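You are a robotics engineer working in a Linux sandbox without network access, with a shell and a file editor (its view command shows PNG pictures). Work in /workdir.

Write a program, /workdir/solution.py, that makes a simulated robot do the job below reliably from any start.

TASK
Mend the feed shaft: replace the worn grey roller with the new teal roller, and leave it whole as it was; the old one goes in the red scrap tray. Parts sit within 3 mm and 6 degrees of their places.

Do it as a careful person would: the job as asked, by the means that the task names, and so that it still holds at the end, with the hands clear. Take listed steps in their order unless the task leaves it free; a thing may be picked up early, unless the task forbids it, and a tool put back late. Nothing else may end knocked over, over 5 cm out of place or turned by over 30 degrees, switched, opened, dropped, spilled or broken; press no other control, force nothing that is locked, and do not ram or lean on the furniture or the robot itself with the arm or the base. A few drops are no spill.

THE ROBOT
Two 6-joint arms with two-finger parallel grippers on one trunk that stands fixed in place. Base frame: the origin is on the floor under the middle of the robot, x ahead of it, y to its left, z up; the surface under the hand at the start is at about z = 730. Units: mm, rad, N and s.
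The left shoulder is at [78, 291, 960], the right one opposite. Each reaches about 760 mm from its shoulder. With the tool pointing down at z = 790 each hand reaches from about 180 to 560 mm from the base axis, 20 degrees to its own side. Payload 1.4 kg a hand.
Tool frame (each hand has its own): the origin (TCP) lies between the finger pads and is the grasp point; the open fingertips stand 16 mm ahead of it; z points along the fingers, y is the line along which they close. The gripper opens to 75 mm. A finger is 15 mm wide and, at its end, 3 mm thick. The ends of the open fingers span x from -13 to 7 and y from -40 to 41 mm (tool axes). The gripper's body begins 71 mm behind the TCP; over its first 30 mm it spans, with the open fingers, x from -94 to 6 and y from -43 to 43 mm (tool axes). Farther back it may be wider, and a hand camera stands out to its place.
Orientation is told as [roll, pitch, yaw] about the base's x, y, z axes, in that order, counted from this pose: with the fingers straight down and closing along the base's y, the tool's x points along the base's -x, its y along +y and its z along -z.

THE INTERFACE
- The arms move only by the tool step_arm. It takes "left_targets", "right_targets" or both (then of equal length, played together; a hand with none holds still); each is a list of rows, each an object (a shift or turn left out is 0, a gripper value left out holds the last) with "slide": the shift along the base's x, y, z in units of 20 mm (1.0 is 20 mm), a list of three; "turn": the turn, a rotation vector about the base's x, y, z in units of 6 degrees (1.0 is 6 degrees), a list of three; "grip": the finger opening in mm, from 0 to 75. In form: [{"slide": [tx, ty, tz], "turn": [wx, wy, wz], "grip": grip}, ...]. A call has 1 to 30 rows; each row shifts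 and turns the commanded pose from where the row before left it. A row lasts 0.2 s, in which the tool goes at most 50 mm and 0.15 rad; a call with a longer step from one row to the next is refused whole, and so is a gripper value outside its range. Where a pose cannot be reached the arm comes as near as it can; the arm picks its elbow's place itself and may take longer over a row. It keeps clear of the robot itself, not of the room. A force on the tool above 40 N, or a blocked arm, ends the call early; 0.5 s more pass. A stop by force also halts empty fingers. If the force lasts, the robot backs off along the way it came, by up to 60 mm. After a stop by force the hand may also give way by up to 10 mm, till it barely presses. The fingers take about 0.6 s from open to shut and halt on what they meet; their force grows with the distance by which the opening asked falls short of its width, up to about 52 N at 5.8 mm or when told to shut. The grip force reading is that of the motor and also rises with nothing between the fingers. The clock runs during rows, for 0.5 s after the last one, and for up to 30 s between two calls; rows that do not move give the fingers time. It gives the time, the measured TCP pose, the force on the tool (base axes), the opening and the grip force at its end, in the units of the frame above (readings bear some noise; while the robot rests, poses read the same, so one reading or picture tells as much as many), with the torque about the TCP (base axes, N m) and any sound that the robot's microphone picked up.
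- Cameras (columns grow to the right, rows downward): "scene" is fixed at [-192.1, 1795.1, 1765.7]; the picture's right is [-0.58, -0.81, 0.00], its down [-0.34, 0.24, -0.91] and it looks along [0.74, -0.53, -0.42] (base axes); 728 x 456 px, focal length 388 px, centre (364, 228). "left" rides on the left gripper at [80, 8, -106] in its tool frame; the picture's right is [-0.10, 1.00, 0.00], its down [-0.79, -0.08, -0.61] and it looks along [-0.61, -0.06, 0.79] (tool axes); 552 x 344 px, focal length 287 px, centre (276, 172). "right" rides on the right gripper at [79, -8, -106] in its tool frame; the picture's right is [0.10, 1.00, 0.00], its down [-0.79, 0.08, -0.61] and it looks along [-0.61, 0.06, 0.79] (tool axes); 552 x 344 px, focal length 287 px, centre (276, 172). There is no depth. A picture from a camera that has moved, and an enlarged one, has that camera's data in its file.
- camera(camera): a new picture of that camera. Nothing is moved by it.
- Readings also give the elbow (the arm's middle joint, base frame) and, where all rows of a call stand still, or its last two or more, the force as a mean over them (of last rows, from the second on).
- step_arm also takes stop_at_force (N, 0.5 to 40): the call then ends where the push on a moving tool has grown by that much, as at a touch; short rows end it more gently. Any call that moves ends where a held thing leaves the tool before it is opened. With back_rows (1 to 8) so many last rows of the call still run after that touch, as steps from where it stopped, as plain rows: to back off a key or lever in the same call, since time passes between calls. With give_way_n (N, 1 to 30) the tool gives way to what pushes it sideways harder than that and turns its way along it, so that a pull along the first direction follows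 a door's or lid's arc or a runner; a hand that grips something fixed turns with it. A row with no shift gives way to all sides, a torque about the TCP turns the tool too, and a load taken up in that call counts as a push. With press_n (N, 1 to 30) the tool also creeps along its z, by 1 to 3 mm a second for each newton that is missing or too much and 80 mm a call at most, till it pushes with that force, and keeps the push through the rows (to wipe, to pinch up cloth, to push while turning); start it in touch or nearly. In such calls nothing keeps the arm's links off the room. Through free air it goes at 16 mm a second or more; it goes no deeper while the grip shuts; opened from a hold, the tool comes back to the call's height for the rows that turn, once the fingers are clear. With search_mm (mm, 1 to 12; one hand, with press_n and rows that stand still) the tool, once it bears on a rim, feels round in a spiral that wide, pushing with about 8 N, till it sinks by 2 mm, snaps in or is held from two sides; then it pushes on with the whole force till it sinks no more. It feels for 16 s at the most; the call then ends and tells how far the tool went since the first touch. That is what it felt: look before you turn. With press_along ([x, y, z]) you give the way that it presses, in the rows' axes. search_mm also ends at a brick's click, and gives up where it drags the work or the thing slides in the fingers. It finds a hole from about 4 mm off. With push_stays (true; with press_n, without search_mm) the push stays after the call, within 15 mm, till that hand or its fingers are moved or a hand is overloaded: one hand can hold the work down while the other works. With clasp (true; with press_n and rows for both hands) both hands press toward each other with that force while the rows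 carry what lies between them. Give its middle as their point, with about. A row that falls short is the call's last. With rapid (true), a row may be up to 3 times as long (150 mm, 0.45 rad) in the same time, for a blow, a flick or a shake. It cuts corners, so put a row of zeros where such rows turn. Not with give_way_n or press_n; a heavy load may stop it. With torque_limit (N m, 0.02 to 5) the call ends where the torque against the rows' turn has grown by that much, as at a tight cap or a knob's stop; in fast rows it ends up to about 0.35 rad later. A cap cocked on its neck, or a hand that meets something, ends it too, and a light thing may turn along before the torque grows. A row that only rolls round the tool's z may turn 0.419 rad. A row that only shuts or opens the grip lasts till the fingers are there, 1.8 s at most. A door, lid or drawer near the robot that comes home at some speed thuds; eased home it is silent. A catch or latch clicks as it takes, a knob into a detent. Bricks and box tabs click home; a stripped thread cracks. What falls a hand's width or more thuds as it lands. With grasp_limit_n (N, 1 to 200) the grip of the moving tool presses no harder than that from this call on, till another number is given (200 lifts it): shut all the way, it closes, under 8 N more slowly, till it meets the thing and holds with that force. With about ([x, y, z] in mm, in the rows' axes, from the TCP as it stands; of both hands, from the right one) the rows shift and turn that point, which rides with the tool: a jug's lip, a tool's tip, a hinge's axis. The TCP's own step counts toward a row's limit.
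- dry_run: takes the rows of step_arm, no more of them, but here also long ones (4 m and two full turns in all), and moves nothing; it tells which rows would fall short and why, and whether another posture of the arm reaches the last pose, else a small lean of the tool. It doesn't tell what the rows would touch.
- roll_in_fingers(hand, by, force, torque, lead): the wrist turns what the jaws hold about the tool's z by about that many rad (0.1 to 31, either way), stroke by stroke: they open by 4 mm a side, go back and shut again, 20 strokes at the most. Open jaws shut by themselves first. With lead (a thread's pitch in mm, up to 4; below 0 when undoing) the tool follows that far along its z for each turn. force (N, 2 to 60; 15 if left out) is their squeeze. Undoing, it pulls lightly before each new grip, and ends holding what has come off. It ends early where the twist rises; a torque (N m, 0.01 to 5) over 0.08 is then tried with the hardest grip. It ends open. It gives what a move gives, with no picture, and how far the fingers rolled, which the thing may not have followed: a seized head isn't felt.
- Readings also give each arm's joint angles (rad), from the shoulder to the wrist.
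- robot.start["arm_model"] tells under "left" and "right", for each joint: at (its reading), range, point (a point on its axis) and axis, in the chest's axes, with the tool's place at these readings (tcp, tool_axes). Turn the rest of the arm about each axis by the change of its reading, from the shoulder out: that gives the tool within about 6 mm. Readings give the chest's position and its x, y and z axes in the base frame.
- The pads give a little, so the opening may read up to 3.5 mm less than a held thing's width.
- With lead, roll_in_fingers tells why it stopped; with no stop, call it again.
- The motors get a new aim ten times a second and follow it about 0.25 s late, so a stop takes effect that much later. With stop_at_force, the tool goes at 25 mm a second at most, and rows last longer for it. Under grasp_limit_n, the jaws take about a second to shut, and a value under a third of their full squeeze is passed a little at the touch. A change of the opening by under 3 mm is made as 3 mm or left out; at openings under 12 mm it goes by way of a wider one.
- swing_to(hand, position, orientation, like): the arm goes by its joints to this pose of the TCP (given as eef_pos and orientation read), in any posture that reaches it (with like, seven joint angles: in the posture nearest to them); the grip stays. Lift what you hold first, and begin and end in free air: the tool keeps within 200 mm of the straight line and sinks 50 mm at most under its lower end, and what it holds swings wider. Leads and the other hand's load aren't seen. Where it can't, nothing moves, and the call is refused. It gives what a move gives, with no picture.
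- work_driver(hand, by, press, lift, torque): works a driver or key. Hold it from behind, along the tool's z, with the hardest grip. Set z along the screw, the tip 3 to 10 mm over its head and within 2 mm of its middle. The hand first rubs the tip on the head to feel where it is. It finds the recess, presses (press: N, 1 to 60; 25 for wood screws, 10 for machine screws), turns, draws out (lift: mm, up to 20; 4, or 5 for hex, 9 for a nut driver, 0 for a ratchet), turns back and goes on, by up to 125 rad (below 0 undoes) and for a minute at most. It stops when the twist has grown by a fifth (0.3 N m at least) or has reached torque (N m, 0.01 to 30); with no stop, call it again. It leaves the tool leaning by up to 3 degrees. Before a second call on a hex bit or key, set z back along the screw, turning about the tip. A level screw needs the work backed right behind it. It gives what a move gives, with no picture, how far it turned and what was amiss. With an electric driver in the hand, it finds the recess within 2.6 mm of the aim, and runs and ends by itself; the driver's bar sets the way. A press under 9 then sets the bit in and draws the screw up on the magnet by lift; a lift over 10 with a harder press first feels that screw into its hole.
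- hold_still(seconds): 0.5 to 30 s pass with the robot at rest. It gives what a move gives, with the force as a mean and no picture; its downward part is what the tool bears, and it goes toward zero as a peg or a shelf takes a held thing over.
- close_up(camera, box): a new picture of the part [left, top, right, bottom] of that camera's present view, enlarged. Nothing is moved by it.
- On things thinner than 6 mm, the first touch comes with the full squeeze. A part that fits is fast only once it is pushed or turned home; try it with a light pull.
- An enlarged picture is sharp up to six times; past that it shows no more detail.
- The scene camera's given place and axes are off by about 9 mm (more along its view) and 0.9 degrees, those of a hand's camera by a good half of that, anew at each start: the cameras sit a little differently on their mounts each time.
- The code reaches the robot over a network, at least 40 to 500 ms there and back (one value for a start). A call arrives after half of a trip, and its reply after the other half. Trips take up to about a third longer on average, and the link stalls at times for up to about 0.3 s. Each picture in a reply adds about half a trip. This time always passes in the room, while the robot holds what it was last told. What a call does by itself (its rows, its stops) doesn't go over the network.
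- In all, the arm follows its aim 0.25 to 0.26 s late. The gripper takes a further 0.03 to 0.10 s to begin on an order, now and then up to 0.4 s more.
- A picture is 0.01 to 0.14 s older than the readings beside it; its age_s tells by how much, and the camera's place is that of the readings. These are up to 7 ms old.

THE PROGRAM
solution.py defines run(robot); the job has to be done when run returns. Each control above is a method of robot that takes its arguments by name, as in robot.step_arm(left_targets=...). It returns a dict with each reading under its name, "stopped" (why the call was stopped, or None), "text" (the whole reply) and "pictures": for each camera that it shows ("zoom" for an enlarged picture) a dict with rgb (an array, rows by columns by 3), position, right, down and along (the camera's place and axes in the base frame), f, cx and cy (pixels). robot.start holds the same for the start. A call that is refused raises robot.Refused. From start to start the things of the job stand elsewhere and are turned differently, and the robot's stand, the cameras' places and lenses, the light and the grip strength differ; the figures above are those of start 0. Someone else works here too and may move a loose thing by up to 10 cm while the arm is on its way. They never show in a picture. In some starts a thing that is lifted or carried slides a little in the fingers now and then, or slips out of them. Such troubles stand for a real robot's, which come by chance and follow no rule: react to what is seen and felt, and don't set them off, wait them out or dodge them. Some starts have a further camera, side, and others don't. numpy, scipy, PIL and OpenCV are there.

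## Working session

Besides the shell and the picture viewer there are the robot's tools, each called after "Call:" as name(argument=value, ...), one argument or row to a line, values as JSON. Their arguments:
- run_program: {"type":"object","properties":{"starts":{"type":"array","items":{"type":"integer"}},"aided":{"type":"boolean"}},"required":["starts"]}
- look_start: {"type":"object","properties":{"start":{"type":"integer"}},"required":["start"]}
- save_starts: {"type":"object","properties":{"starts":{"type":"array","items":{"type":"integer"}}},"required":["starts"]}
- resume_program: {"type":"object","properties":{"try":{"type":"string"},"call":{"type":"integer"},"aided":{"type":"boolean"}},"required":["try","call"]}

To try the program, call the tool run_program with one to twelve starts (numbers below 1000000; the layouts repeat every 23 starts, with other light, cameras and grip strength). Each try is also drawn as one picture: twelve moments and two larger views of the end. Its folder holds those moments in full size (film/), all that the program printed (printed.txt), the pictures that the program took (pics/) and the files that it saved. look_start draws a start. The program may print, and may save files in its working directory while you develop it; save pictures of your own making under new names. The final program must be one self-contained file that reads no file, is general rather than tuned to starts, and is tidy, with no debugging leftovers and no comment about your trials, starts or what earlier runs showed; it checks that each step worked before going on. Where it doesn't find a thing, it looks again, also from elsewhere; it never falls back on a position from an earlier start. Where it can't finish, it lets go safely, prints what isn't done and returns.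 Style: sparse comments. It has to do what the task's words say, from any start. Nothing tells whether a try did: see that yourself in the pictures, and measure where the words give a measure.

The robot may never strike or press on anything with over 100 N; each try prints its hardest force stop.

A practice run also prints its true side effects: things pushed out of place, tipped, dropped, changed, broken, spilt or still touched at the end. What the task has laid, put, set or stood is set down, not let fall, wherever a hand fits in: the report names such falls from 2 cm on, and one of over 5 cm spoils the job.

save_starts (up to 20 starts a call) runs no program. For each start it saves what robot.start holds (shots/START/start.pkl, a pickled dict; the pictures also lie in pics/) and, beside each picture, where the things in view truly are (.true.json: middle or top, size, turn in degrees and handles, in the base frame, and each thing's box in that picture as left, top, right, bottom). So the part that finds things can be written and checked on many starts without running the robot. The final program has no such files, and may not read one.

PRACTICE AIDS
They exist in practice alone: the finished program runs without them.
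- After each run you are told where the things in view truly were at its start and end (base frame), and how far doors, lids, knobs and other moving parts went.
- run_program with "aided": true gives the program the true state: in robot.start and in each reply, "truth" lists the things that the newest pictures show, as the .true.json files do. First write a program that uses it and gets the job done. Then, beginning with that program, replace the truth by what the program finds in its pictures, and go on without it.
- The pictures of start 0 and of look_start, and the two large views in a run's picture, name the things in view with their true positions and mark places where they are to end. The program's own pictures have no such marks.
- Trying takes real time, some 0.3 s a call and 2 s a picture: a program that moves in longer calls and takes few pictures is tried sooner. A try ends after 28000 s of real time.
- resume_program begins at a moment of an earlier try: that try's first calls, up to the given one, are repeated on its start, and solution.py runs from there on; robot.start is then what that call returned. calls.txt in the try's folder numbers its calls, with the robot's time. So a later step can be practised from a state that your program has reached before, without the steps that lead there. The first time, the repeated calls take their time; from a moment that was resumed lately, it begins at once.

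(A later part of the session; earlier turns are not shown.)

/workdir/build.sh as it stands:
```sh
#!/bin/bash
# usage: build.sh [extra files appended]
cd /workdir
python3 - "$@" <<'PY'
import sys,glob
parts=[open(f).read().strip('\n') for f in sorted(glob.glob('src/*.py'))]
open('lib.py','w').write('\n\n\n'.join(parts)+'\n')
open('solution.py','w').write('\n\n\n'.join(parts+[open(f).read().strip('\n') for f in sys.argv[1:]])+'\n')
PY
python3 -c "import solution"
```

```bash
cd /workdir && cat src/g_job.py; echo ------; cat devlib.py; echo -----; cat exp_main.py; echo ----
```

```text
class Job(Planner):
    def __init__(self, robot):
        super().__init__(robot)
        self.cap_fast, self.presses, self.watched = True, 0, False

    @staticmethod
    def fit_load(hand, view, start):
        """The load may slide between the pads; it is taken to have swung there only where that is plain."""
        spread = (3, 3, 0.001, 0.03 if hand.load.flatted else 0.001)
        steady = fit([view], hand.load.solids, start, spread)
        swung = fit([view], hand.load.solids, steady.pose, spread, hinge=hand.pose.R[:, 1])
        plain = norm(swung.pose.axis - steady.pose.axis) > rad(4) and swung.quality > steady.quality + 0.08
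        return swung if plain else steady

    def see_load(self, hand):
        """Measures how the load sits in the fingers."""
        part, tool = hand.load, hand.pose
        view = hand.look((tool * hand.held)(part.middle), 80)
        found = self.fit_load(hand, view, hunt(view, part.solids, tool * hand.held, 3))
        if found.quality < 0.6:
            shifts = grid((20, 1), (0.7, 0.7), (20, 1)) @ tool.R.T
            for turn in rad(sorted(range(-40, 41, 8), key=abs)):
                pose = tool * Pose(TIP / 2, spin([0, turn, 0])) * Pose(-TIP / 2) * hand.held
                other = self.fit_load(hand, view, pose + shifts[match(view, part.solids, pose, shifts).argmax()])
                if other.quality > found.quality + 0.1 and colour_share(view, part.solids, other.pose)[0] > 0.5:
                    found = other
        if found.quality > 0.45:
            hand.held = tool.inv * found.pose

    def sight(self, hand, part):
        """Updates the pose of a loose part from close by, and tells whether it is still there."""
        place = self.places[part]
        view = hand.look(place(part.middle), 100)
        turn = 0.1 if part.flatted or abs(place.axis[2]) < 0.9 else 0.001
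        found = track(view, part.solids, place, 22, (8, 1.5, 0.002, turn))
        if found and (part is not GEAR or norm(found.p - place.p) < 8):
            self.places[part] = found
        else:
            self.lose(part, (found or place)(part.middle))
        return part in self.places

    def pick(self, hand, part, grasp):
        hand.other.withdraw()
        hand.grip(grasp.width + OPENING)
        hand.travel(self.places[part] * grasp.tool + 45 * UP)
        if not self.sight(hand, part):
            raise Trouble(f"the {part.name} isn't where it was")
        place = self.places[part]
        tool = place * grasp.tool
        self.lose(part, place(part.middle))
        hand.move(tool + 32 * UP, step=12)
        hand.approach(tool, 10 * UP)
        hand.close_on(part, place, grasp.width)
        hand.move(tool + 40 * UP, step=12)
        self.see_load(hand)

    def lower(self, hand, place, clearance):
        """Lowers the load from a clearance above the place, and lets go once it bears on something."""
        part, axes = hand.load, hand.carrying(place).R
        spot = np.r_[place(part.middle)[:2], place(part.corners)[:, 2].min()]
        hand.travel(hand.carrying(place) + (clearance + 20) * UP)
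        self.see_load(hand)
        if not stands(place):
            place = part.resting(spot, axes @ hand.held.R)
        hand.move(hand.carrying(place) + clearance * UP, step=5)
        if hand.touch_down(hand.carrying(place)) > 14:
            raise Trouble(f"something is in the way of the {part.name}")
        self.places[part] = Pose((hand.pose * hand.held).p, place.R)
        hand.grip(hand.gap + OPENING)
        hand.move(hand.pose + 48 * UP, step=15)

    def set_down(self, hand, place):
        part = hand.load
        self.lower(hand, place, 12)
        if not (stands(place) and self.sight(hand, part)):
            self.lose(part, place(part.middle))
            self.find(part)

    def park(self, hand):
        part = hand.load
        for _, pitch in release_pitches(part, hand.held) + [(0, rad(25))]:
            for place in self.landings(hand, part, hand.held, hand.gap, pitch, self.spots(part)):
                return self.set_down(hand, place)
        raise Trouble(f"there is no room for the {part.name}")

    def fetch(self, part):
        """Picks a part up in a way that suits where it belongs, standing it elsewhere first if need be."""
        for _ in range(5):
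            taker = self.taker(part, self.places[part], self.suiting(part))
            if taker:
                hand, grasp, self.places[part] = taker
                self.pick(hand, part, grasp)
                return hand
            hand, grasp, place = self.plan_relay(part)
            self.pick(hand, part, grasp)
            self.set_down(hand, place)
        raise Trouble(f"the {part.name} can't be taken the right way round")

    def hold_stand(self, hand):
        """Brings the shut fingertips onto the stand's foot and returns their pose."""
        yaw = hand.yaw_to(self.stand.p)
        way, axes = heading(yaw), attitude(yaw, rad(55), rad(-90))
        tool = Pose(self.stand.p + (BASE_TOP + 2) * UP - 19 * way - 16 * axes[:, 2], axes)
        hand.grip(0)
        hand.travel(tool + (90 * UP - 60 * way))
        hand.approach(tool + 3 * UP, 8 * UP - 12 * way, 2)
        for force in (5, 15):
            hand.move(tool, push=-force * UP, step=5, learn=0)
        return tool

    def free_stand(self, hand, tool):
        way = heading(hand.yaw_to(self.stand.p))
        hand.move(tool + 3 * UP, step=5)
        hand.move(tool + (10 * UP - 15 * way), tool + (90 * UP - 90 * way))
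        hand.grip(75)
        hand.withdraw()

    def pull_cap(self, hand, holding):
        tool = hand.pose
        for force in range(4, 56, 3):
            if force % 9 == 4 and hand.other.force[2] < 28:
                hand.other.move(holding, push=-(24 + force / 2) * UP, step=5, learn=0)
            hand.move(tool + force / 6 * UP, push=force * UP, step=3, learn=0, rest=2)
            if hand.pose.p[2] - tool.p[2] > 12:
                self.cap_fast = False
                return
        raise Trouble("the cap doesn't come off")

    def take_off(self, part):
        """Lifts the topmost part off the shaft with the left hand."""
        hand, grasp = next(self.shaft_grasps(part, [self.left]), (None, None))
        if hand is None:
            raise Trouble("the shaft is out of reach")
        hand.other.withdraw()
        hand.grip(grasp.width + OPENING)
        tool = self.seat(part) * grasp.tool
        hand.travel(tool - 50 * heading(facing(tool)))
        self.sight_stand(hand)
        holding = self.hold_stand(hand.other) if part is CAP else None
        if holding:
            self.sight_stand(hand)
        tool = self.seat(part) * grasp.tool
        hand.approach(tool, -12 * heading(facing(tool)))
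        hand.close_on(part, self.seat(part), grasp.width)
        self.stack.pop()
        if holding:
            self.pull_cap(hand, holding)
        else:
            hand.slide(hand.carrying(self.seat(part, SHAFT_TOP + 12)))
        hand.move(hand.carrying(self.seat(part, SHAFT_TOP + 35)), step=10)
        if holding:
            self.free_stand(hand.other, holding)
        return hand

    def scrap(self, hand):
        self.find_tray(hand)
        self.see_load(hand)
        for _, pitch in release_pitches(WORN, hand.held):
            for place in self.landings(hand, WORN, hand.held, hand.gap, pitch, [self.tray], False):
                self.lower(hand, place, 34)
                return self.find_tray(hand)
        raise Trouble("the tray is out of reach")

    @property
    def scrapped(self):
        return (WORN in self.places and self.tray is not None
                and norm((self.places[WORN](WORN.middle) - self.tray)[:2]) < 50)

    def load_on_stand(self, hand):
        return self.stand.inv * hand.pose * hand.held

    def gauge(self, hand):
        """Measures where the load is beside the shaft's tip, with both cameras."""
        part, place = hand.load, hand.pose * hand.held
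        views = [hand.look(place.p - 20 * UP, 150)] + ([hand.other.look(self.stand(75 * UP), 175)] if self.watched else [])
        for view in views:
            view.blocks.append(ConvexHull(place(part.corners)).equations)
            shape = assembly(self.stack)
            found = fit([view], shape, hunt(view, shape, self.stand, 6), (2, 1, 0.004, 0.002), prior=self.stand)
            if found.quality < 0.3:
                raise Trouble("the shaft isn't where it was")
            view.blocks.pop()
            view.camera = self.stand * found.pose.inv * view.camera
        found = fit(views, part.solids, hunt(views[0], part.solids, place, 5), (3, 3, 0.001, 0.001), (8, 6, 4, 3, 2.5))
        hand.held = hand.pose.inv * found.pose

    def align(self, hand, turn):
        part = hand.load
        hand.move(hand.carrying(self.seat(part, SHAFT_TOP + 14) * upright(0 * UP, turn)), step=5)
        self.see_load(hand)
        hand.move(hand.carrying(self.seat(part, SHAFT_TOP + 9) * upright(0 * UP, turn)), step=4)
        self.gauge(hand)
        for _ in range(4):
            hand.approach(hand.carrying(self.seat(part, SHAFT_TOP + 4) * upright(0 * UP, turn)), 8 * UP, tries=1)
            self.gauge(hand)
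            off = self.load_on_stand(hand)
            if norm(off.p[:2]) < 1.7 and norm(off.axis[:2]) < 0.035:
                return

    def thread(self, hand):
        """Brings the load's bore over the shaft's tip and feels it on."""
        part = hand.load
        for turn in (0, 0, 9, -9, 18, -18) if part.keyed else (0, 0, 0):
            self.align(hand, rad(turn))
            hand.feel_down(5, search_mm=3.5)
            if self.load_on_stand(hand).p[2] < SHAFT_TOP - 4:
                return
        raise Trouble(f"the {part.name} doesn't go onto the shaft")

    def leave_on_shaft(self, hand):
        """Lowers a threaded load to its seat, lets go and backs away."""
        part = hand.load
        self.cap_fast |= part is CAP and "snap" in hand.heard
        for attempt in range(4):
            depth = self.load_on_stand(hand).p[2] - part.seat
            if depth < 3:
                break
            if attempt:
                hand.rock(hand.pose + 2 * UP, UP, rad(3))
            hand.feel_down(5 + 2 * attempt, depth)
        self.stack.append(part)
        hand.grip(hand.gap + OPENING)
        hand.move(hand.pose + (3 * UP - 50 * heading(facing(hand.pose))), step=15)

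    def put_on(self, hand):
        part = hand.load
        tools = [hand.carrying(self.seat(part, height)) for height in (SHAFT_TOP + 20, SHAFT_TOP, part.seat)]
        hand.travel(tools[0] + 8 * UP)
        lookout = self.lookout(hand, tools, hand.gap + OPENING)
        self.watched = lookout is not None
        if self.watched:
            hand.other.grip(75)
            hand.other.travel(lookout)
        self.sight_stand(hand.other if self.watched else hand)
        self.thread(hand)
        self.leave_on_shaft(hand)
        if not self.seated(self.sight_stand(hand), part):
            self.lose(self.stack.pop(), self.stand.p)
            raise Trouble(f"the {part.name} isn't on its seat")

    def press_cap(self, hand):
        """Pushes on the cap with the shut fingertips till it snaps home."""
        yaw, top = hand.yaw_to(self.stand.p), (CAP.seat + CAP.length + 2) * UP
        pitch = next((pitch for pitch in rad([15, 22, 30]) if hand.arm.reaches(tip_at(self.stand(top + 50 * UP), yaw, pitch))),
                     rad(36))
        hand.other.withdraw()
        hand.travel(tip_at(self.stand(top + 25 * UP), yaw, pitch) - 25 * heading(yaw))
        hand.grip(0)
        self.sight_stand(hand)
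        tool = tip_at(self.stand(top), yaw, pitch) - heading(yaw)
        hand.approach(tool + 3 * UP, 9 * UP)
        self.presses += 1
        for force in range(4, 50, 5):
            pushing = hand.move(tool - force / 8 * UP, push=-force * UP, step=3, learn=0, rest=2)
            self.cap_fast = "snap" in hand.heard
            if self.cap_fast or not pushing or hand.pose.p[2] < tool.p[2] - 16:
                break
        hand.move(tool + 2 * UP, tool + 25 * UP, step=5)
        hand.grip(75)
        if not self.cap_fast:
            raise Trouble("the cap hasn't snapped home")

    def retreat(self, hand):
        """Gets the hand clear of whatever it was at; a load on the shaft stays there."""
        if hand.lost_load:
            self.lose(hand.load, hand.pose.p)
            hand.load = None
        if hand.load and norm(self.load_on_stand(hand).p[:2]) < 8 and self.load_on_stand(hand).p[2] < SHAFT_TOP - 3:
            self.leave_on_shaft(hand)
        tool = hand.pose
        if not hand.load and self.stand and norm((tool.p - self.stand.p)[:2]) < 45 and tool.p[2] < TABLE + 145:
            hand.move(tool + 4 * UP, tool + (10 * UP - 60 * unit(tool.axis * [1, 1, 0])), step=8, learn=0)
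        hand.move(hand.pose + UP * max(TABLE + 185 - hand.pose.p[2], 0), step=15, learn=0)
        if not hand.load:
            hand.grip(75)

    def recover(self):
        for hand in self.hands:
            self.retreat(hand)
        if self.table:
            self.find_stand()
            for hand in self.hands:
                if hand.load:
                    self.park(hand)

    def step(self):
        """Does the next thing, and tells whether the job is done."""
        if not self.table:
            self.survey()
        elif lost := [part for part in [WORN] + MENDED if self.is_lost(part)]:
            self.find(lost[0])
        elif WORN in self.stack[-1:]:
            self.scrap(self.take_off(WORN))
        elif WORN in self.stack:
            self.park(self.take_off(self.stack[-1]))
        elif not self.scrapped:
            self.scrap(self.fetch(WORN))
        elif self.stack != MENDED:
            self.put_on(self.fetch(MENDED[len(self.stack)]))
        elif not self.cap_fast and self.presses == 2:
            self.presses = 0
            self.park(self.take_off(CAP))
        elif not self.cap_fast:
            self.press_cap(self.left)
        else:
            return self.check()
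        return False

    def check(self):
        """A last look at the shaft and the tray."""
        self.find_stand()
        tray = self.tray
        self.find_tray(self.left)
        if norm(self.tray - tray) > 15:
            self.lose(WORN, self.tray)
        return self.scrapped

    def left_undone(self):
        if not self.scrapped:
            yield "the worn roller isn't in the scrap tray"
        for part in MENDED:
            if part not in self.stack:
                yield f"the {part.name} isn't on the shaft"
        if CAP in self.stack and not self.cap_fast:
            yield "the cap isn't pressed home"

    def work(self):
        troubled = False
        while self.setbacks < 12:
            try:
                if troubled:
                    self.recover()
                troubled = False
                if self.step():
                    return
            except Trouble as trouble:
                print("Setback:", trouble)
                self.setbacks += 1
                troubled = True

    def finish(self):
        """Puts down whatever is still held and takes the hands clear."""
        for action, hand in product((self.retreat, self.park, Hand.withdraw), self.hands):
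            try:
                if hand.load or action != self.park:
                    action(hand)
            except Trouble as trouble:
                print("Setback:", trouble)


def run(robot):
    job = Job(robot)
    job.work()
    job.finish()
    undone = list(job.left_undone())
    print("Not done: " + "; ".join(undone) if undone else "Done: the shaft is mended and the worn roller scrapped.")
------
import pickle, time
np.set_printoptions(precision=2, suppress=True, linewidth=200)


def overlay(view, shape, pose, s=1, reach=2.5):
    im = cv2.resize((255 * (view.rgb[..., ::-1] / 255.) ** .7).astype('u1'), None, fx=s, fy=s, interpolation=cv2.INTER_CUBIC)
    P, T, _ = seen_edges(view, shape, pose, 3 * view.grain(pose.p))
    if len(P):
        q, n, w = view.edges(pose(P), T @ pose.R.T, reach); u = view.project(pose(P)); e = ((u - q) * n).sum(1)
        for a, b, c in zip(u, e, w):
            cv2.circle(im, tuple(np.round((a + .5) * s - .5).astype(int).tolist()), 1 if s > 1 else 0, (0, 255, 0) if abs(b) < 1 and c > .3 else (0, 0, 255), -1)
    return im


def sheet(ims, out, cols=3):
    h = max(i.shape[0] for i in ims); w = max(i.shape[1] for i in ims)
    M = np.zeros(((len(ims) + cols - 1) // cols * h, cols * w, 3), 'u1')
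    for k, i in enumerate(ims):
        M[k // cols * h:k // cols * h + i.shape[0], k % cols * w:k % cols * w + i.shape[1]] = i
    cv2.imwrite(out, M)


def ps(p):
    return '%s tilt %s%s yaw %.0f' % (p.p.round(1), np.degrees(p.axis[:2]).round(1), '' if p.axis[2] > .9 else ' z%.2f' % p.axis[2], np.degrees(p.yaw))


NC = [0]


class Done(BaseException):
    pass


PARTS = dict(WORN=WORN, NEW=NEW, SPACER=SPACER, FEED=FEED, GEAR=GEAR, CAP=CAP)


def dry(x):
    t = type(x).__name__
    if t == 'Pose': return ('@P', x.p, x.R)
    if t == 'Part': return ('@T', x.name)
    if t == 'Hand': return ('@H', x.side)
    if t == 'Solid': return ('@O', tuple(x))
    if t == 'TableMap': return ('@M', x.__dict__)
    if t == 'Shot': return ('@S', dry(list(x._replace(picture=dict(x.picture, rgb=None)))))
    if t == 'dict': return {dry(k): dry(v) for k, v in x.items()}
    if t in ('list', 'tuple', 'set'): return type(x)(dry(v) for v in x)
    return x


def wet(x, job=None):
    if type(x) is tuple and x and isinstance(x[0], str) and x[0][:1] == '@':
        if x[0] == '@P': return Pose(*x[1:])
        if x[0] == '@T': return next(p for p in PARTS.values() if p.name == x[1])
        if x[0] == '@H': return getattr(job, x[1])
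        if x[0] == '@O': return Solid(*x[1])
        if x[0] == '@M': m = TableMap.__new__(TableMap); m.__dict__.update(x[1]); return m
        if x[0] == '@S':
            s = Shot(*wet(x[1])); s.picture['rgb'] = np.zeros((344, 552, 3), 'u1'); return s
    if type(x) is dict: return {wet(k, job): wet(v, job) for k, v in x.items()}
    if type(x) in (list, tuple, set): return type(x)(wet(v, job) for v in x)
    return x


def state_of(c):
    return [dry({k: v for k, v in o.__dict__.items() if k not in ('robot', 'arm')}) for o in (c, c.left, c.right)]


class Spy:
    """Records every reply and state. past=(run, n): starts from that run's state after call n; robot None: replays the rest."""
    def __init__(s, robot, past=None):
        s.robot, s.states, s.past = robot, {}, []
        s.Refused = getattr(robot, 'Refused', KeyError)
        if past:
            old = pickle.load(open('/workdir/' + past[0] + '/rec.pkl', 'rb')); n = past[1]
            s.log = old[:n + 1]; s.start = s.thaw(old[0][2]); NC[0] = n
            if robot is None: s.past = old[n + 1:]
            s.job = c = Job(s); s.last = s.thaw(old[n][2])
            if n:
                s.states = {k: v for k, v in pickle.load(open('/workdir/' + past[0] + '/states.pkl', 'rb'))[0].items() if k <= n}
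                for o, d in zip((c, c.left, c.right), s.states[n]): o.__dict__.update(wet(d, c))
        else:
            s.last = s.start = robot.start; s.log = [('start', {}, s.freeze(s.start))]; NC[0] = 0
            s.job = Job(s)

    def freeze(s, r):
        return dict(r, pictures={k: dict(p, rgb=cv2.imencode('.png', p['rgb'])[1].tobytes()) for k, p in r.get('pictures', {}).items()})

    def thaw(s, r):
        return dict(r, pictures={k: dict(p, rgb=cv2.imdecode(np.frombuffer(p['rgb'], 'u1'), 1)) for k, p in r.get('pictures', {}).items()})

    def mark(s):
        s.states[NC[0]] = state_of(s.job)

    def save(s):
        pickle.dump(s.log, open('rec.pkl', 'wb'))
        pickle.dump((s.states, [(n, [(v.call, dry(c), b) for v, c, b in vs], dry(shape), dry(r.pose), r.quality, r.share)
                                for n, vs, shape, r in FITS if not callable(shape)]), open('states.pkl', 'wb'))

    def __getattr__(s, name):
        def call(**kw):
            while s.past and name in ('camera', 'close_up') and s.past[0][0] == 'step_arm':
                s.log.append(s.past.pop(0)); NC[0] += 1; print('  (replay skips a move)')
            if s.past and name == 'step_arm' and s.past[0][0] != name:
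                print('  (replay drops a move)'); return s.thaw([x for x in s.log if x[0] == name][-1][2])
            if s.past:
                item = s.past.pop(0); r = s.thaw(item[2])
            elif s.robot is None:
                raise Done()
            else:
                r = getattr(s.robot, name)(**kw); item = (name, kw, s.freeze(r))
            s.log.append(item); NC[0] += 1; s.last = r
            for p in r.get('pictures', {}).values(): p['call'] = NC[0]
            ex = [l for l in r['text'].split('\n') if l and not l.startswith(('left_', 'right_', 'time_s', 'chest', 'left joints', 'right joints', 'head pan'))]
            if name not in ('camera', 'close_up') and (ex or r['stopped']):
                print('  !', NC[0], str(r['stopped'])[:18] if 'as was asked' in str(r['stopped']) else ' | '.join(ex).replace('; the commanded pose is now the measured one', '')[:220], [e for e in ex if 'heard' in e] if 'as was asked' in str(r['stopped']) else '')
            return r
        return call


def marking(cls, *names):
    for name in names:
        def wrapped(s, *a, _f=getattr(cls, name), **k):
            try: return _f(s, *a, **k)
            finally: (s if isinstance(s, Hand) else s.left).robot.mark()
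        setattr(cls, name, wrapped)


marking(Hand, 'move', 'grip', 'close_on', 'feel_down', 'shoot')
_view_init = View.__init__


def view_init(s, picture, *a):
    _view_init(s, picture, *a); s.call = picture.get('call')


View.__init__ = view_init


def recorded(body, past=None):
    def run(robot):
        spy = Spy(robot, past); t = time.process_time()
        try:
            body(spy.job)
        except (Done, Trouble) as e:
            import traceback; say('END', repr(e), [f.name for f in traceback.extract_tb(e.__traceback__) if f.name != 'wrapped'][2:])
        finally:
            spy.save(); say('cpu %.0f' % (time.process_time() - t))
    return run


QUIET = [False]


def say(*a):
    if not QUIET[0]: print('[%d]' % NC[0], *a)


def truth(robot, *names):
    return [(t['name'][-9:], t.get('centre'), t.get('yaw'), t.get('tilt')) for t in robot.last.get('truth', []) if any(n in t['name'] for n in names)]




def show(x):
    if isinstance(x, Pose): return '<' + ps(x) + '>'
    if isinstance(x, Hand): return x.side[0].upper()
    if isinstance(x, Part): return x.name.split()[-2 if 'roller' in x.name else -1]
    if isinstance(x, Grasp): return 'G(yaw %.0f pitch %.0f)' % (np.degrees(facing(x.tool)), np.degrees(np.arccos(-x.tool.axis[2])))
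    if isinstance(x, float): return '%.1f' % x
    if isinstance(x, (View, list, tuple)): return type(x).__name__
    return str(x)


FITS = []


def trace(cls, *names, enter=False):
    for name in names:
        def wrapped(s, *a, _f=getattr(cls, name), _n=name, **k):
            if enter: s.left.robot.mark(); say(_n, *map(show, a))
            n = len(FITS); r = _f(s, *a, **k)
            (s if isinstance(s, Hand) else s.left).robot.mark()
            h = next((x for x in (s,) + a if isinstance(x, Hand)), None)
            part = next((x for x in a if isinstance(x, Part)), None)
            if _n in ('gauge', 'feel_down'): c = h.robot.job; x = show(c.load_on_stand(h))
            elif _n in ('sight', 'inspect'): x = show(s.places.get(part, a[1] if _n == 'inspect' else None))
            elif _n in ('survey', 'find_stand'): x = '%s %s %d' % (show(s.stand), s.tray, len(s.stack))
            elif _n == 'find_tray': x = s.tray
            elif _n == 'see_load': x = show(h.held.inv)
            else: x = ''
            if not enter: say('  ', _n, '' if r is None or isinstance(r, View) else show(r), x, 'q', np.array([f[3].quality for f in FITS[n:]][-3:]), *(['F', h.force.round(0), 'gap', h.gap] if h else []))
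            return r
        setattr(cls, name, wrapped)


_fit = fit


def fit(views, shape, *a, **k):
    r = _fit(views, shape, *a, **k); FITS.append((NC[0], [(v, v.camera, list(v.blocks)) for v in views], shape, r)); return r
-----
trace(Job, 'pick', 'set_down', 'take_off', 'scrap', 'put_on', 'press_cap', 'find', 'recover', 'check', enter=True)
trace(Job, 'see_load', 'sight', 'inspect', 'sight_stand', 'gauge', 'pull_cap', 'hold_stand', 'find_tray', 'seated', 'survey', 'find_stand')
trace(Hand, 'touch_down', 'close_on', 'feel_down')


def body(c):
    c.work(); c.finish(); say('undone', list(c.left_undone()), 'setbacks', c.setbacks)


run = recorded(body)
----
```

```bash
cd /workdir && ./build.sh && wc solution.py
```

```text
 1662  9477 79189 solution.py
```

Call:
run_program(
  starts=[2],
  aided=false,
)

```text
start 2: the program ran to its end; ended at 695 s after 355 calls; force stops 0; side effects: fs pickup is still touched; picture: runs/038_start2/film.png
truly, at the start (base frame, mm): feed shaft stand middle [419.0, -61.0, 792.0], turned -51.0 degrees; new teal roller middle [602.0, -52.0, 754.0], turned 120.0 degrees; shaft spacer middle [419.0, -61.0, 798.0], turned -51.0 degrees; feed roller middle [419.0, -61.0, 819.0], turned -51.0 degrees; drive gear middle [419.0, -61.0, 839.0], turned -51.0 degrees; retaining cap middle [419.0, -61.0, 854.0], turned -51.0 degrees; worn grey roller middle [422.0, -58.0, 775.0], turned -51.0 degrees; scrap top [302.0, 103.0, 734.0], turned -43.0 degrees; red scrap tray middle [302.0, 103.0, 746.0], turned -43.0 degrees; roller board middle [614.0, -139.0, 734.0], turned -32.0 degrees; feed shaft leaflet middle [674.0, 176.0, 863.0], turned -47.0 degrees
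truly, at the end (base frame, mm): feed shaft stand middle [420.0, -59.0, 792.0], turned -49.0 degrees; bronze bush middle [420.0, -59.0, 755.0], turned -49.0 degrees; new teal roller middle [285.0, -315.0, 951.0], turned -107.0 degrees; shaft spacer middle [266.0, -21.0, 738.0], turned -61.0 degrees; feed roller middle [362.0, 8.0, 743.0], turned -34.0 degrees; drive gear middle [445.0, 51.0, 737.0], turned -6.0 degrees; retaining cap middle [325.0, -38.0, 737.0], turned -28.0 degrees; worn grey roller middle [304.0, 111.0, 749.0], turned -59.0 degrees; scrap top [303.0, 101.0, 734.0], turned -43.0 degrees; red scrap tray middle [303.0, 101.0, 746.0], turned -43.0 degrees; school goods board middle [375.0, 304.0, 569.0], turned -45.0 degrees; roller board middle [614.0, -139.0, 734.0], turned -32.0 degrees
Setback: the shaft isn't where it was
Setback: the shaft isn't where it was
Setback: the right hand didn't get where it should
Setback: the right hand didn't get where it should
Setback: the right hand didn't get where it should
Setback: the right hand didn't get where it should
Setback: the right hand didn't get where it should
Setback: the right hand didn't get where it should
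Setback: the right hand didn't get where it should
Setback: the right hand didn't get where it should
Setback: the right hand didn't get where it should
Setback: the right hand didn't get where it should
Setback: the right hand didn't get where it should
Not done: the new teal roller isn't on the shaft; the spacer isn't on the shaft; the feed roller isn't on the shaft; the gear isn't on the shaft; the cap isn't on the shaft
```

```bash
cd /workdir; ls -la --time-style=full-iso runs/038_start2 | head -20; ls runs/038_start2/pics | wc -l; ls -la --time-style=full-iso runs/038_start2/pics | sed -n '4p;20p;60p;$p'; tail -60 runs/038_start2/calls.txt | cut -c1-200
```

```text
total 1708
drwxr-xr-x  4 agent agent    4096 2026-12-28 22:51:14.612433182 +0000 .
drwxr-xr-x 52 agent agent    4096 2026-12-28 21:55:35.484583138 +0000 ..
-rw-r--r--  1 agent agent    7268 1970-01-01 00:00:00.000000000 +0000 calls.txt
drwxr-xr-x  2 agent agent    4096 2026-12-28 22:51:14.572433184 +0000 film
-rw-r--r--  1 agent agent 1634549 1970-01-01 00:00:00.000000000 +0000 film.png
drwxr-xr-x  2 agent agent    4096 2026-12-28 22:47:56.030503930 +0000 pics
-rw-r--r--  1 agent agent     810 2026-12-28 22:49:19.444438354 +0000 printed.txt
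-rw-r--r--  1 agent agent   79189 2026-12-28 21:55:35.491282805 +0000 solution.py
176
-rw-r--r-- 1 agent agent    197 1970-01-01 00:00:00.000000000 +0000 000_left.json
-rw-r--r-- 1 agent agent    197 1970-01-01 00:00:00.000000000 +0000 014_right.json
-rw-r--r-- 1 agent agent    194 1970-01-01 00:00:00.000000000 +0000 115_zoom.json
-rw-r--r-- 1 agent agent 258745 1970-01-01 00:00:00.000000000 +0000 386_zoom.png
296 598.0 s camera
297 598.6 s close_up
298 601.7 s step_arm
299 602.0 s close_up
300 604.8 s step_arm
301 606.0 s step_arm
302 607.7 s step_arm
303 609.0 s step_arm
304 610.2 s step_arm
305 613.1 s step_arm
306 616.5 s step_arm
307 616.7 s camera
308 617.3 s close_up
309 618.7 s step_arm
310 621.6 s step_arm
311 621.9 s close_up
312 624.5 s step_arm
313 625.7 s step_arm
314 627.2 s step_arm
315 628.5 s step_arm
316 629.7 s step_arm
317 632.6 s step_arm
318 635.6 s step_arm
319 635.8 s camera
320 636.4 s close_up
321 639.6 s step_arm
322 639.8 s close_up
323 642.4 s step_arm
324 643.5 s step_arm
325 645.0 s step_arm
326 646.4 s step_arm
327 647.5 s step_arm
328 650.4 s step_arm
329 653.0 s step_arm
330 653.2 s camera
331 653.9 s close_up
332 655.2 s step_arm
333 658.2 s step_arm
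334 658.4 s close_up
335 661.2 s step_arm
336 662.4 s step_arm
337 664.1 s step_arm
338 665.4 s step_arm
339 666.6 s step_arm
340 669.5 s step_arm
341 673.3 s step_arm
342 673.5 s camera
343 674.1 s close_up
344 675.4 s step_arm
345 678.4 s step_arm
346 678.6 s close_up
347 681.2 s step_arm
348 682.4 s step_arm
349 684.0 s step_arm
350 685.3 s step_arm
351 686.4 s step_arm
352 687.6 s step_arm
353 688.7 s step_arm
354 692.2 s step_arm
355 695.2 s step_arm
```

View /workdir/runs/038_start2/film.png

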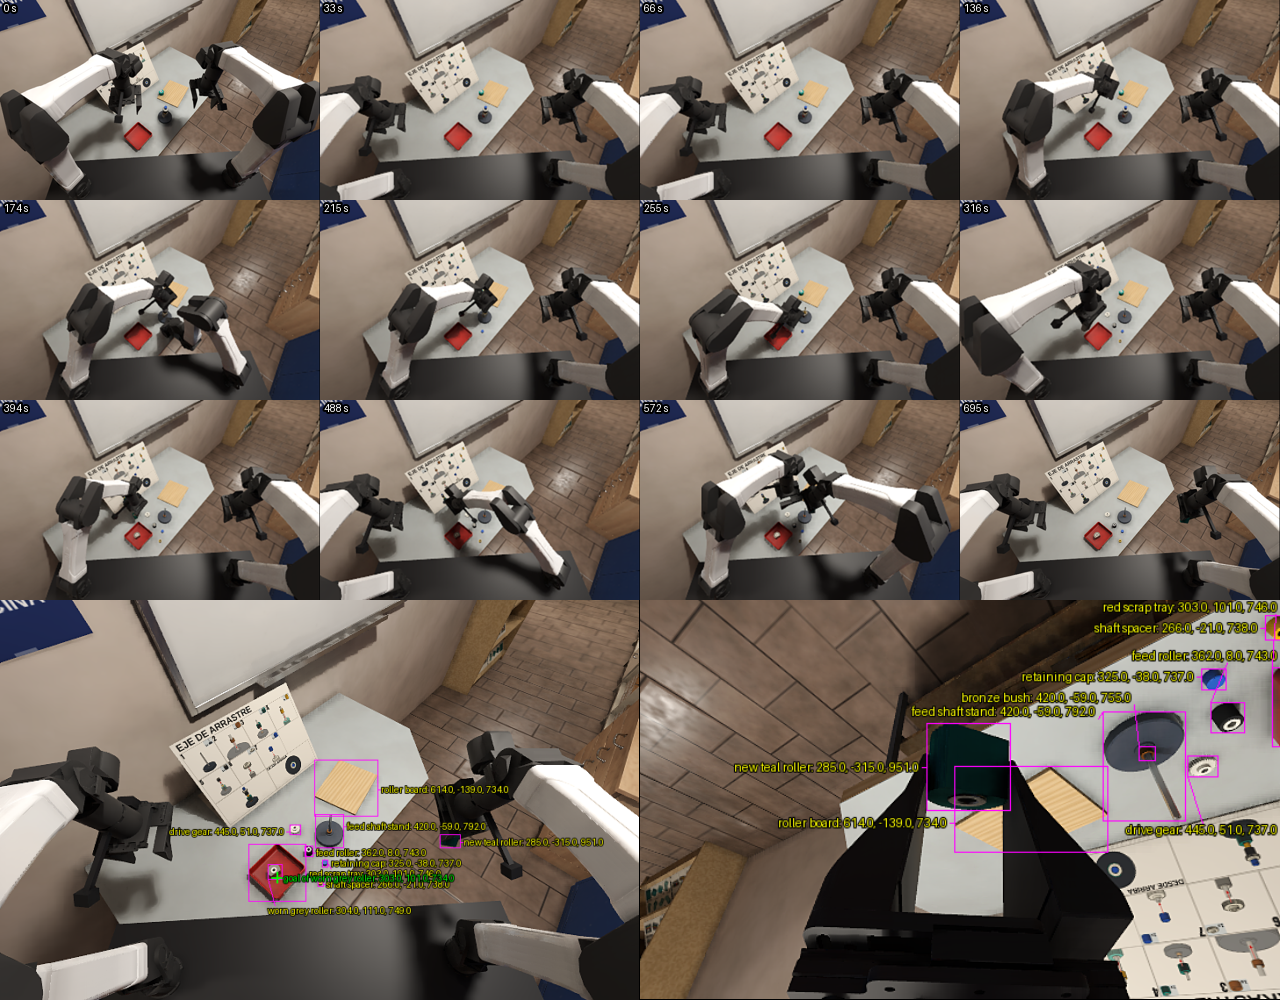

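```bash
cd /workdir && python3 - <<'E'
import os,glob,time
for d in sorted(glob.glob('runs/*'))[-34:]:
    try:
        a=os.path.getmtime(d+'/solution.py'); b=os.path.getmtime(d+'/printed.txt'); c=os.path.getmtime(d)
        L=open(d+'/calls.txt').read().strip().split('\n')
        n=len(glob.glob(d+'/pics/*.png'))
        print(d, time.strftime('%H:%M:%S',time.gmtime(a)), 'run %.0f'%(b-a),'film %.0f'%(c-b),'calls',len(L),L[-1].split()[1],'pics',n)
    except Exception as e: print(d,e)
E
ls -la --time-style=full-iso runs/038_start2/pics | awk '{print $7,$9}' | grep png | tr '\n' ' ' | cut -c1-3000; uptime
```

```text
runs/012_start0 10:26:48 run 0 film 206 calls 87 87.2 pics 23
runs/012_start1 10:26:49 run 0 film 199 calls 87 83.2 pics 24
runs/012_start3 10:26:49 run 1 film 211 calls 87 90.5 pics 24
runs/013_start0 10:31:18 run 1 film 288 calls 89 147.6 pics 25
runs/013_start3 10:31:20 run 0 film 291 calls 89 150.6 pics 26
runs/014_start0 10:42:03 run 110 film 14 calls 23 41.4 pics 13
runs/015_start0 10:45:02 run 639 film 78 calls 60 93.8 pics 23
runs/016_start0 10:58:23 run 1311 film 64 calls 157 238.6 pics 21
runs/017_start0 11:34:15 run 62 film 14 calls 14 18.0 pics 9
runs/017_start2 11:34:16 run 73 film 16 calls 14 20.1 pics 10
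runs/018_start0 11:37:15 run 252 film 14 calls 36 74.4 pics 19
runs/018_start2 11:37:17 run 255 film 14 calls 32 72.0 pics 18
runs/019_start0 11:44:38 run 984 film 73 calls 69 173.2 pics 6
runs/020_start0 12:03:06 run 1275 film 46 calls 142 327.6 pics 14
runs/021_start0 12:27:23 run 469 film 19 calls 98 232.0 pics 3
runs/021_start4 12:27:25 run 540 film 20 calls 98 259.6 pics 4
runs/022_start0 12:39:00 run 701 film 97 calls 146 315.6 pics 0
runs/023_start0 12:53:00 run 36 film 79 calls 133 307.7 pics 0
runs/024_start0 12:55:24 run 32 film 77 calls 134 308.7 pics 0
runs/025_start0 12:58:56 run 1000 film 63 calls 85 180.2 pics 26
runs/026_start0 13:20:09 run 2037 film 139 calls 245 425.0 pics 56
runs/027_start0 14:20:58 run 936 film 86 calls 245 422.5 pics 1
runs/028_start0 14:39:51 run 291 film 110 calls 253 458.2 pics 5
runs/029_start0 14:50:17 run 871 film 110 calls 292 558.0 pics 23
runs/030_start0 15:08:29 run 1361 film 54 calls 162 312.1 pics 40
runs/031_start0 15:58:02 run 1204 film 50 calls 162 341.0 pics 1
runs/032_start1 [Errno 2] No such file or directory: 'runs/032_start1/calls.txt'
runs/033_start1 16:31:16 run 3189 film 5811 calls 369 592.7 pics 125
runs/034_start1 17:36:40 run 3950 film 72 calls 388 661.6 pics 20
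runs/035_start1 19:02:06 run 3436 film 82 calls 376 619.7 pics 28
runs/036_start1 20:03:40 run 1367 film 187 calls 372 622.2 pics 26
runs/037_start0 20:44:52 run 3466 film 65 calls 381 718.3 pics 105
runs/037_start2 20:44:50 run 1384 film 27 calls 304 512.2 pics 123
runs/038_start2 21:55:35 run 3224 film 115 calls 355 695.2 pics 88
00:00:00.000000000 000_left.png 00:00:00.000000000 000_right.png 00:00:00.000000000 000_scene.png 00:00:00.000000000 000_side.png 00:00:00.000000000 003_left.png 00:00:00.000000000 006_left.png 00:00:00.000000000 008_left.png 00:00:00.000000000 012_right.png 00:00:00.000000000 014_right.png 00:00:00.000000000 017_right.png 00:00:00.000000000 021_zoom.png 00:00:00.000000000 024_zoom.png 00:00:00.000000000 026_zoom.png 00:00:00.000000000 029_zoom.png 00:00:00.000000000 031_zoom.png 00:00:00.000000000 035_zoom.png 00:00:00.000000000 038_zoom.png 00:00:00.000000000 040_zoom.png 00:00:00.000000000 043_zoom.png 00:00:00.000000000 045_zoom.png 00:00:00.000000000 049_zoom.png 00:00:00.000000000 053_zoom.png 00:00:00.000000000 064_zoom.png 00:00:00.000000000 086_zoom.png 00:00:00.000000000 094_zoom.png 00:00:00.000000000 097_zoom.png 00:00:00.000000000 106_zoom.png 00:00:00.000000000 112_zoom.png 00:00:00.000000000 115_zoom.png 00:00:00.000000000 129_zoom.png 00:00:00.000000000 134_zoom.png 00:00:00.000000000 137_zoom.png 00:00:00.000000000 151_zoom.png 00:00:00.000000000 156_zoom.png 00:00:00.000000000 160_zoom.png 00:00:00.000000000 168_left.png 00:00:00.000000000 170_zoom.png 00:00:00.000000000 172_zoom.png 00:00:00.000000000 179_left.png 00:00:00.000000000 183_zoom.png 00:00:00.000000000 192_zoom.png 00:00:00.000000000 194_zoom.png 00:00:00.000000000 202_zoom.png 00:00:00.000000000 206_zoom.png 00:00:00.000000000 215_zoom.png 00:00:00.000000000 217_zoom.png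 00:00:00.000000000 224_zoom.png 00:00:00.000000000 227_zoom.png 00:00:00.000000000 233_zoom.png 00:00:00.000000000 236_zoom.png 00:00:00.000000000 241_left.png 00:00:00.000000000 242_zoom.png 00:00:00.000000000 244_zoom.png 00:00:00.000000000 246_zoom.png 00:00:00.000000000 252_zoom.png 00:00:00.000000000 256_zoom.png 00:00:00.000000000 265_zoom.png 00:00:00.000000000 267_zoom.png 00:00:00.000000000 273_left.png 00:00:00.000000000 274_zoom.png 00:00:00.000000000 276_zoom.png 00:00:00.000000000 285_left.png 00:00:00.000000000 286_zoom.png 00:00:00.000000000 289_zoom.png 00:00:00.000000000 298_left.png 00:00:00.000000000 299_zoom.png 00:00:00.000000000 301_zoom.png 00:00:00.000000000 309_left.png 00:00:00.000000000 310_zoom.png 00:00:00.000000000 312_zoom.png 00:00:00.000000000 321_left.png 00:00:00.000000000 322_zoom.png 00:00:00.000000000 325_zoom.png 00:00:00.000000000 333_left.png 00:00:00.000000000 334_zoom.png 00:00:00.000000000 336_zoom.png 00:00:00.000000000 345_left.png 00:00:00.000000000 346_zoom.png 00:00:00.000000000 349_zoom.png 00:00:00.000000000 357_left.png 00:00:00.000000000 358_zoom.png 00:00:00.000000000 361_zoom.png 00:00:00.000000000 369_left.png 00:00:00.000000000 370_zoom.png 00:00:00.000000000 373_zoom.png 00:00:00.000000000 382_left.png 00:00:00.000000000 383_zoom.png 00:00:00.000000000 386_zoom.png 
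 22:51:47 up 13:15,  0 users,  load average: 0.00, 0.00, 0.00
```

```bash
cd /workdir && cat mont.py | head -30; python3 - <<'E'
import cv2,glob,numpy as np
fs=sorted(glob.glob('runs/038_start2/pics/*.png'))
fs=[f for f in fs if 215<=int(f.split('/')[-1][:3])<=300]
ims=[]
for f in fs:
    im=cv2.imread(f); im=cv2.resize(im,(368,230)); im=(255*(im/255.)**.75).astype('u1')
    cv2.putText(im,f.split('/')[-1][:-4],(4,16),0,.55,(0,255,255),2); ims.append(im)
c=4
while len(ims)%c: ims.append(0*ims[0])
cv2.imwrite('v/a.png',np.vstack([np.hstack(ims[i:i+c]) for i in range(0,len(ims),c)]))
E
sed -n 205,295p runs/038_start2/calls.txt | awk '{printf "%s:%s:%s ", $1,$2,substr($4,1,2)}'
```

```text
import sys,cv2,numpy as np
def mont(files,out,cols=3,scale=1.0):
    ims=[cv2.imread(f) for f in files]
    ims=[cv2.resize(i,None,fx=scale,fy=scale,interpolation=cv2.INTER_AREA if scale<1 else cv2.INTER_CUBIC) for i in ims]
    h=max(i.shape[0] for i in ims); w=max(i.shape[1] for i in ims)
    rows=(len(ims)+cols-1)//cols
    M=np.zeros((rows*h,cols*w,3),np.uint8)
    for k,i in enumerate(ims):
        r,c=divmod(k,cols); M[r*h:r*h+i.shape[0],c*w:c*w+i.shape[1]]=i
        cv2.putText(M,files[k][-28:],(c*w+4,r*h+14),0,0.45,(0,255,255),1)
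    cv2.imwrite(out,M)
if __name__=='__main__':
    mont(sys.argv[4:],sys.argv[1],int(sys.argv[2]),float(sys.argv[3]))
205:441.6:st 206:442.8:st 207:444.4:st 208:447.4:st 209:447.6:ca 210:448.3:cl 211:451.5:st 212:451.8:cl 213:455.0:st 214:455.2:cl 215:458.7:st 216:461.5:st 217:463.0:st 218:464.8:st 219:465.0:cl 220:470.6:st 221:472.1:st 222:476.7:st 223:476.9:cl 224:479.7:st 225:480.9:st 226:482.4:st 227:483.3:st 228:484.9:st 229:486.6:st 230:488.3:st 231:488.6:cl 232:493.5:st 233:493.9:cl 234:495.3:st 235:496.8:st 236:498.0:st 237:501.4:st 238:504.7:st 239:504.9:ca 240:505.5:cl 241:508.7:st 242:508.9:cl 243:511.9:st 244:513.1:st 245:514.6:st 246:516.2:st 247:517.3:st 248:520.3:st 249:524.0:st 250:524.3:ca 251:524.8:cl 252:526.2:st 253:529.2:st 254:529.4:cl 255:532.0:st 256:533.1:st 257:534.7:st 258:536.0:st 259:537.1:st 260:540.0:st 261:542.6:st 262:542.9:ca 263:543.5:cl 264:546.7:st 265:546.9:cl 266:549.5:st 267:550.6:st 268:552.2:st 269:553.5:st 270:554.6:st 271:557.6:st 272:560.5:st 273:560.8:ca 274:561.4:cl 275:564.6:st 276:564.9:cl 277:567.7:st 278:568.8:st 279:570.6:st 280:571.9:st 281:573.0:st 282:576.0:st 283:579.4:st 284:579.6:ca 285:580.2:cl 286:581.6:st 287:584.6:st 288:584.8:cl 289:587.3:st 290:588.5:st 291:590.1:st 292:591.4:st 293:592.7:st 294:595.6:st 295:597.8:st 
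```

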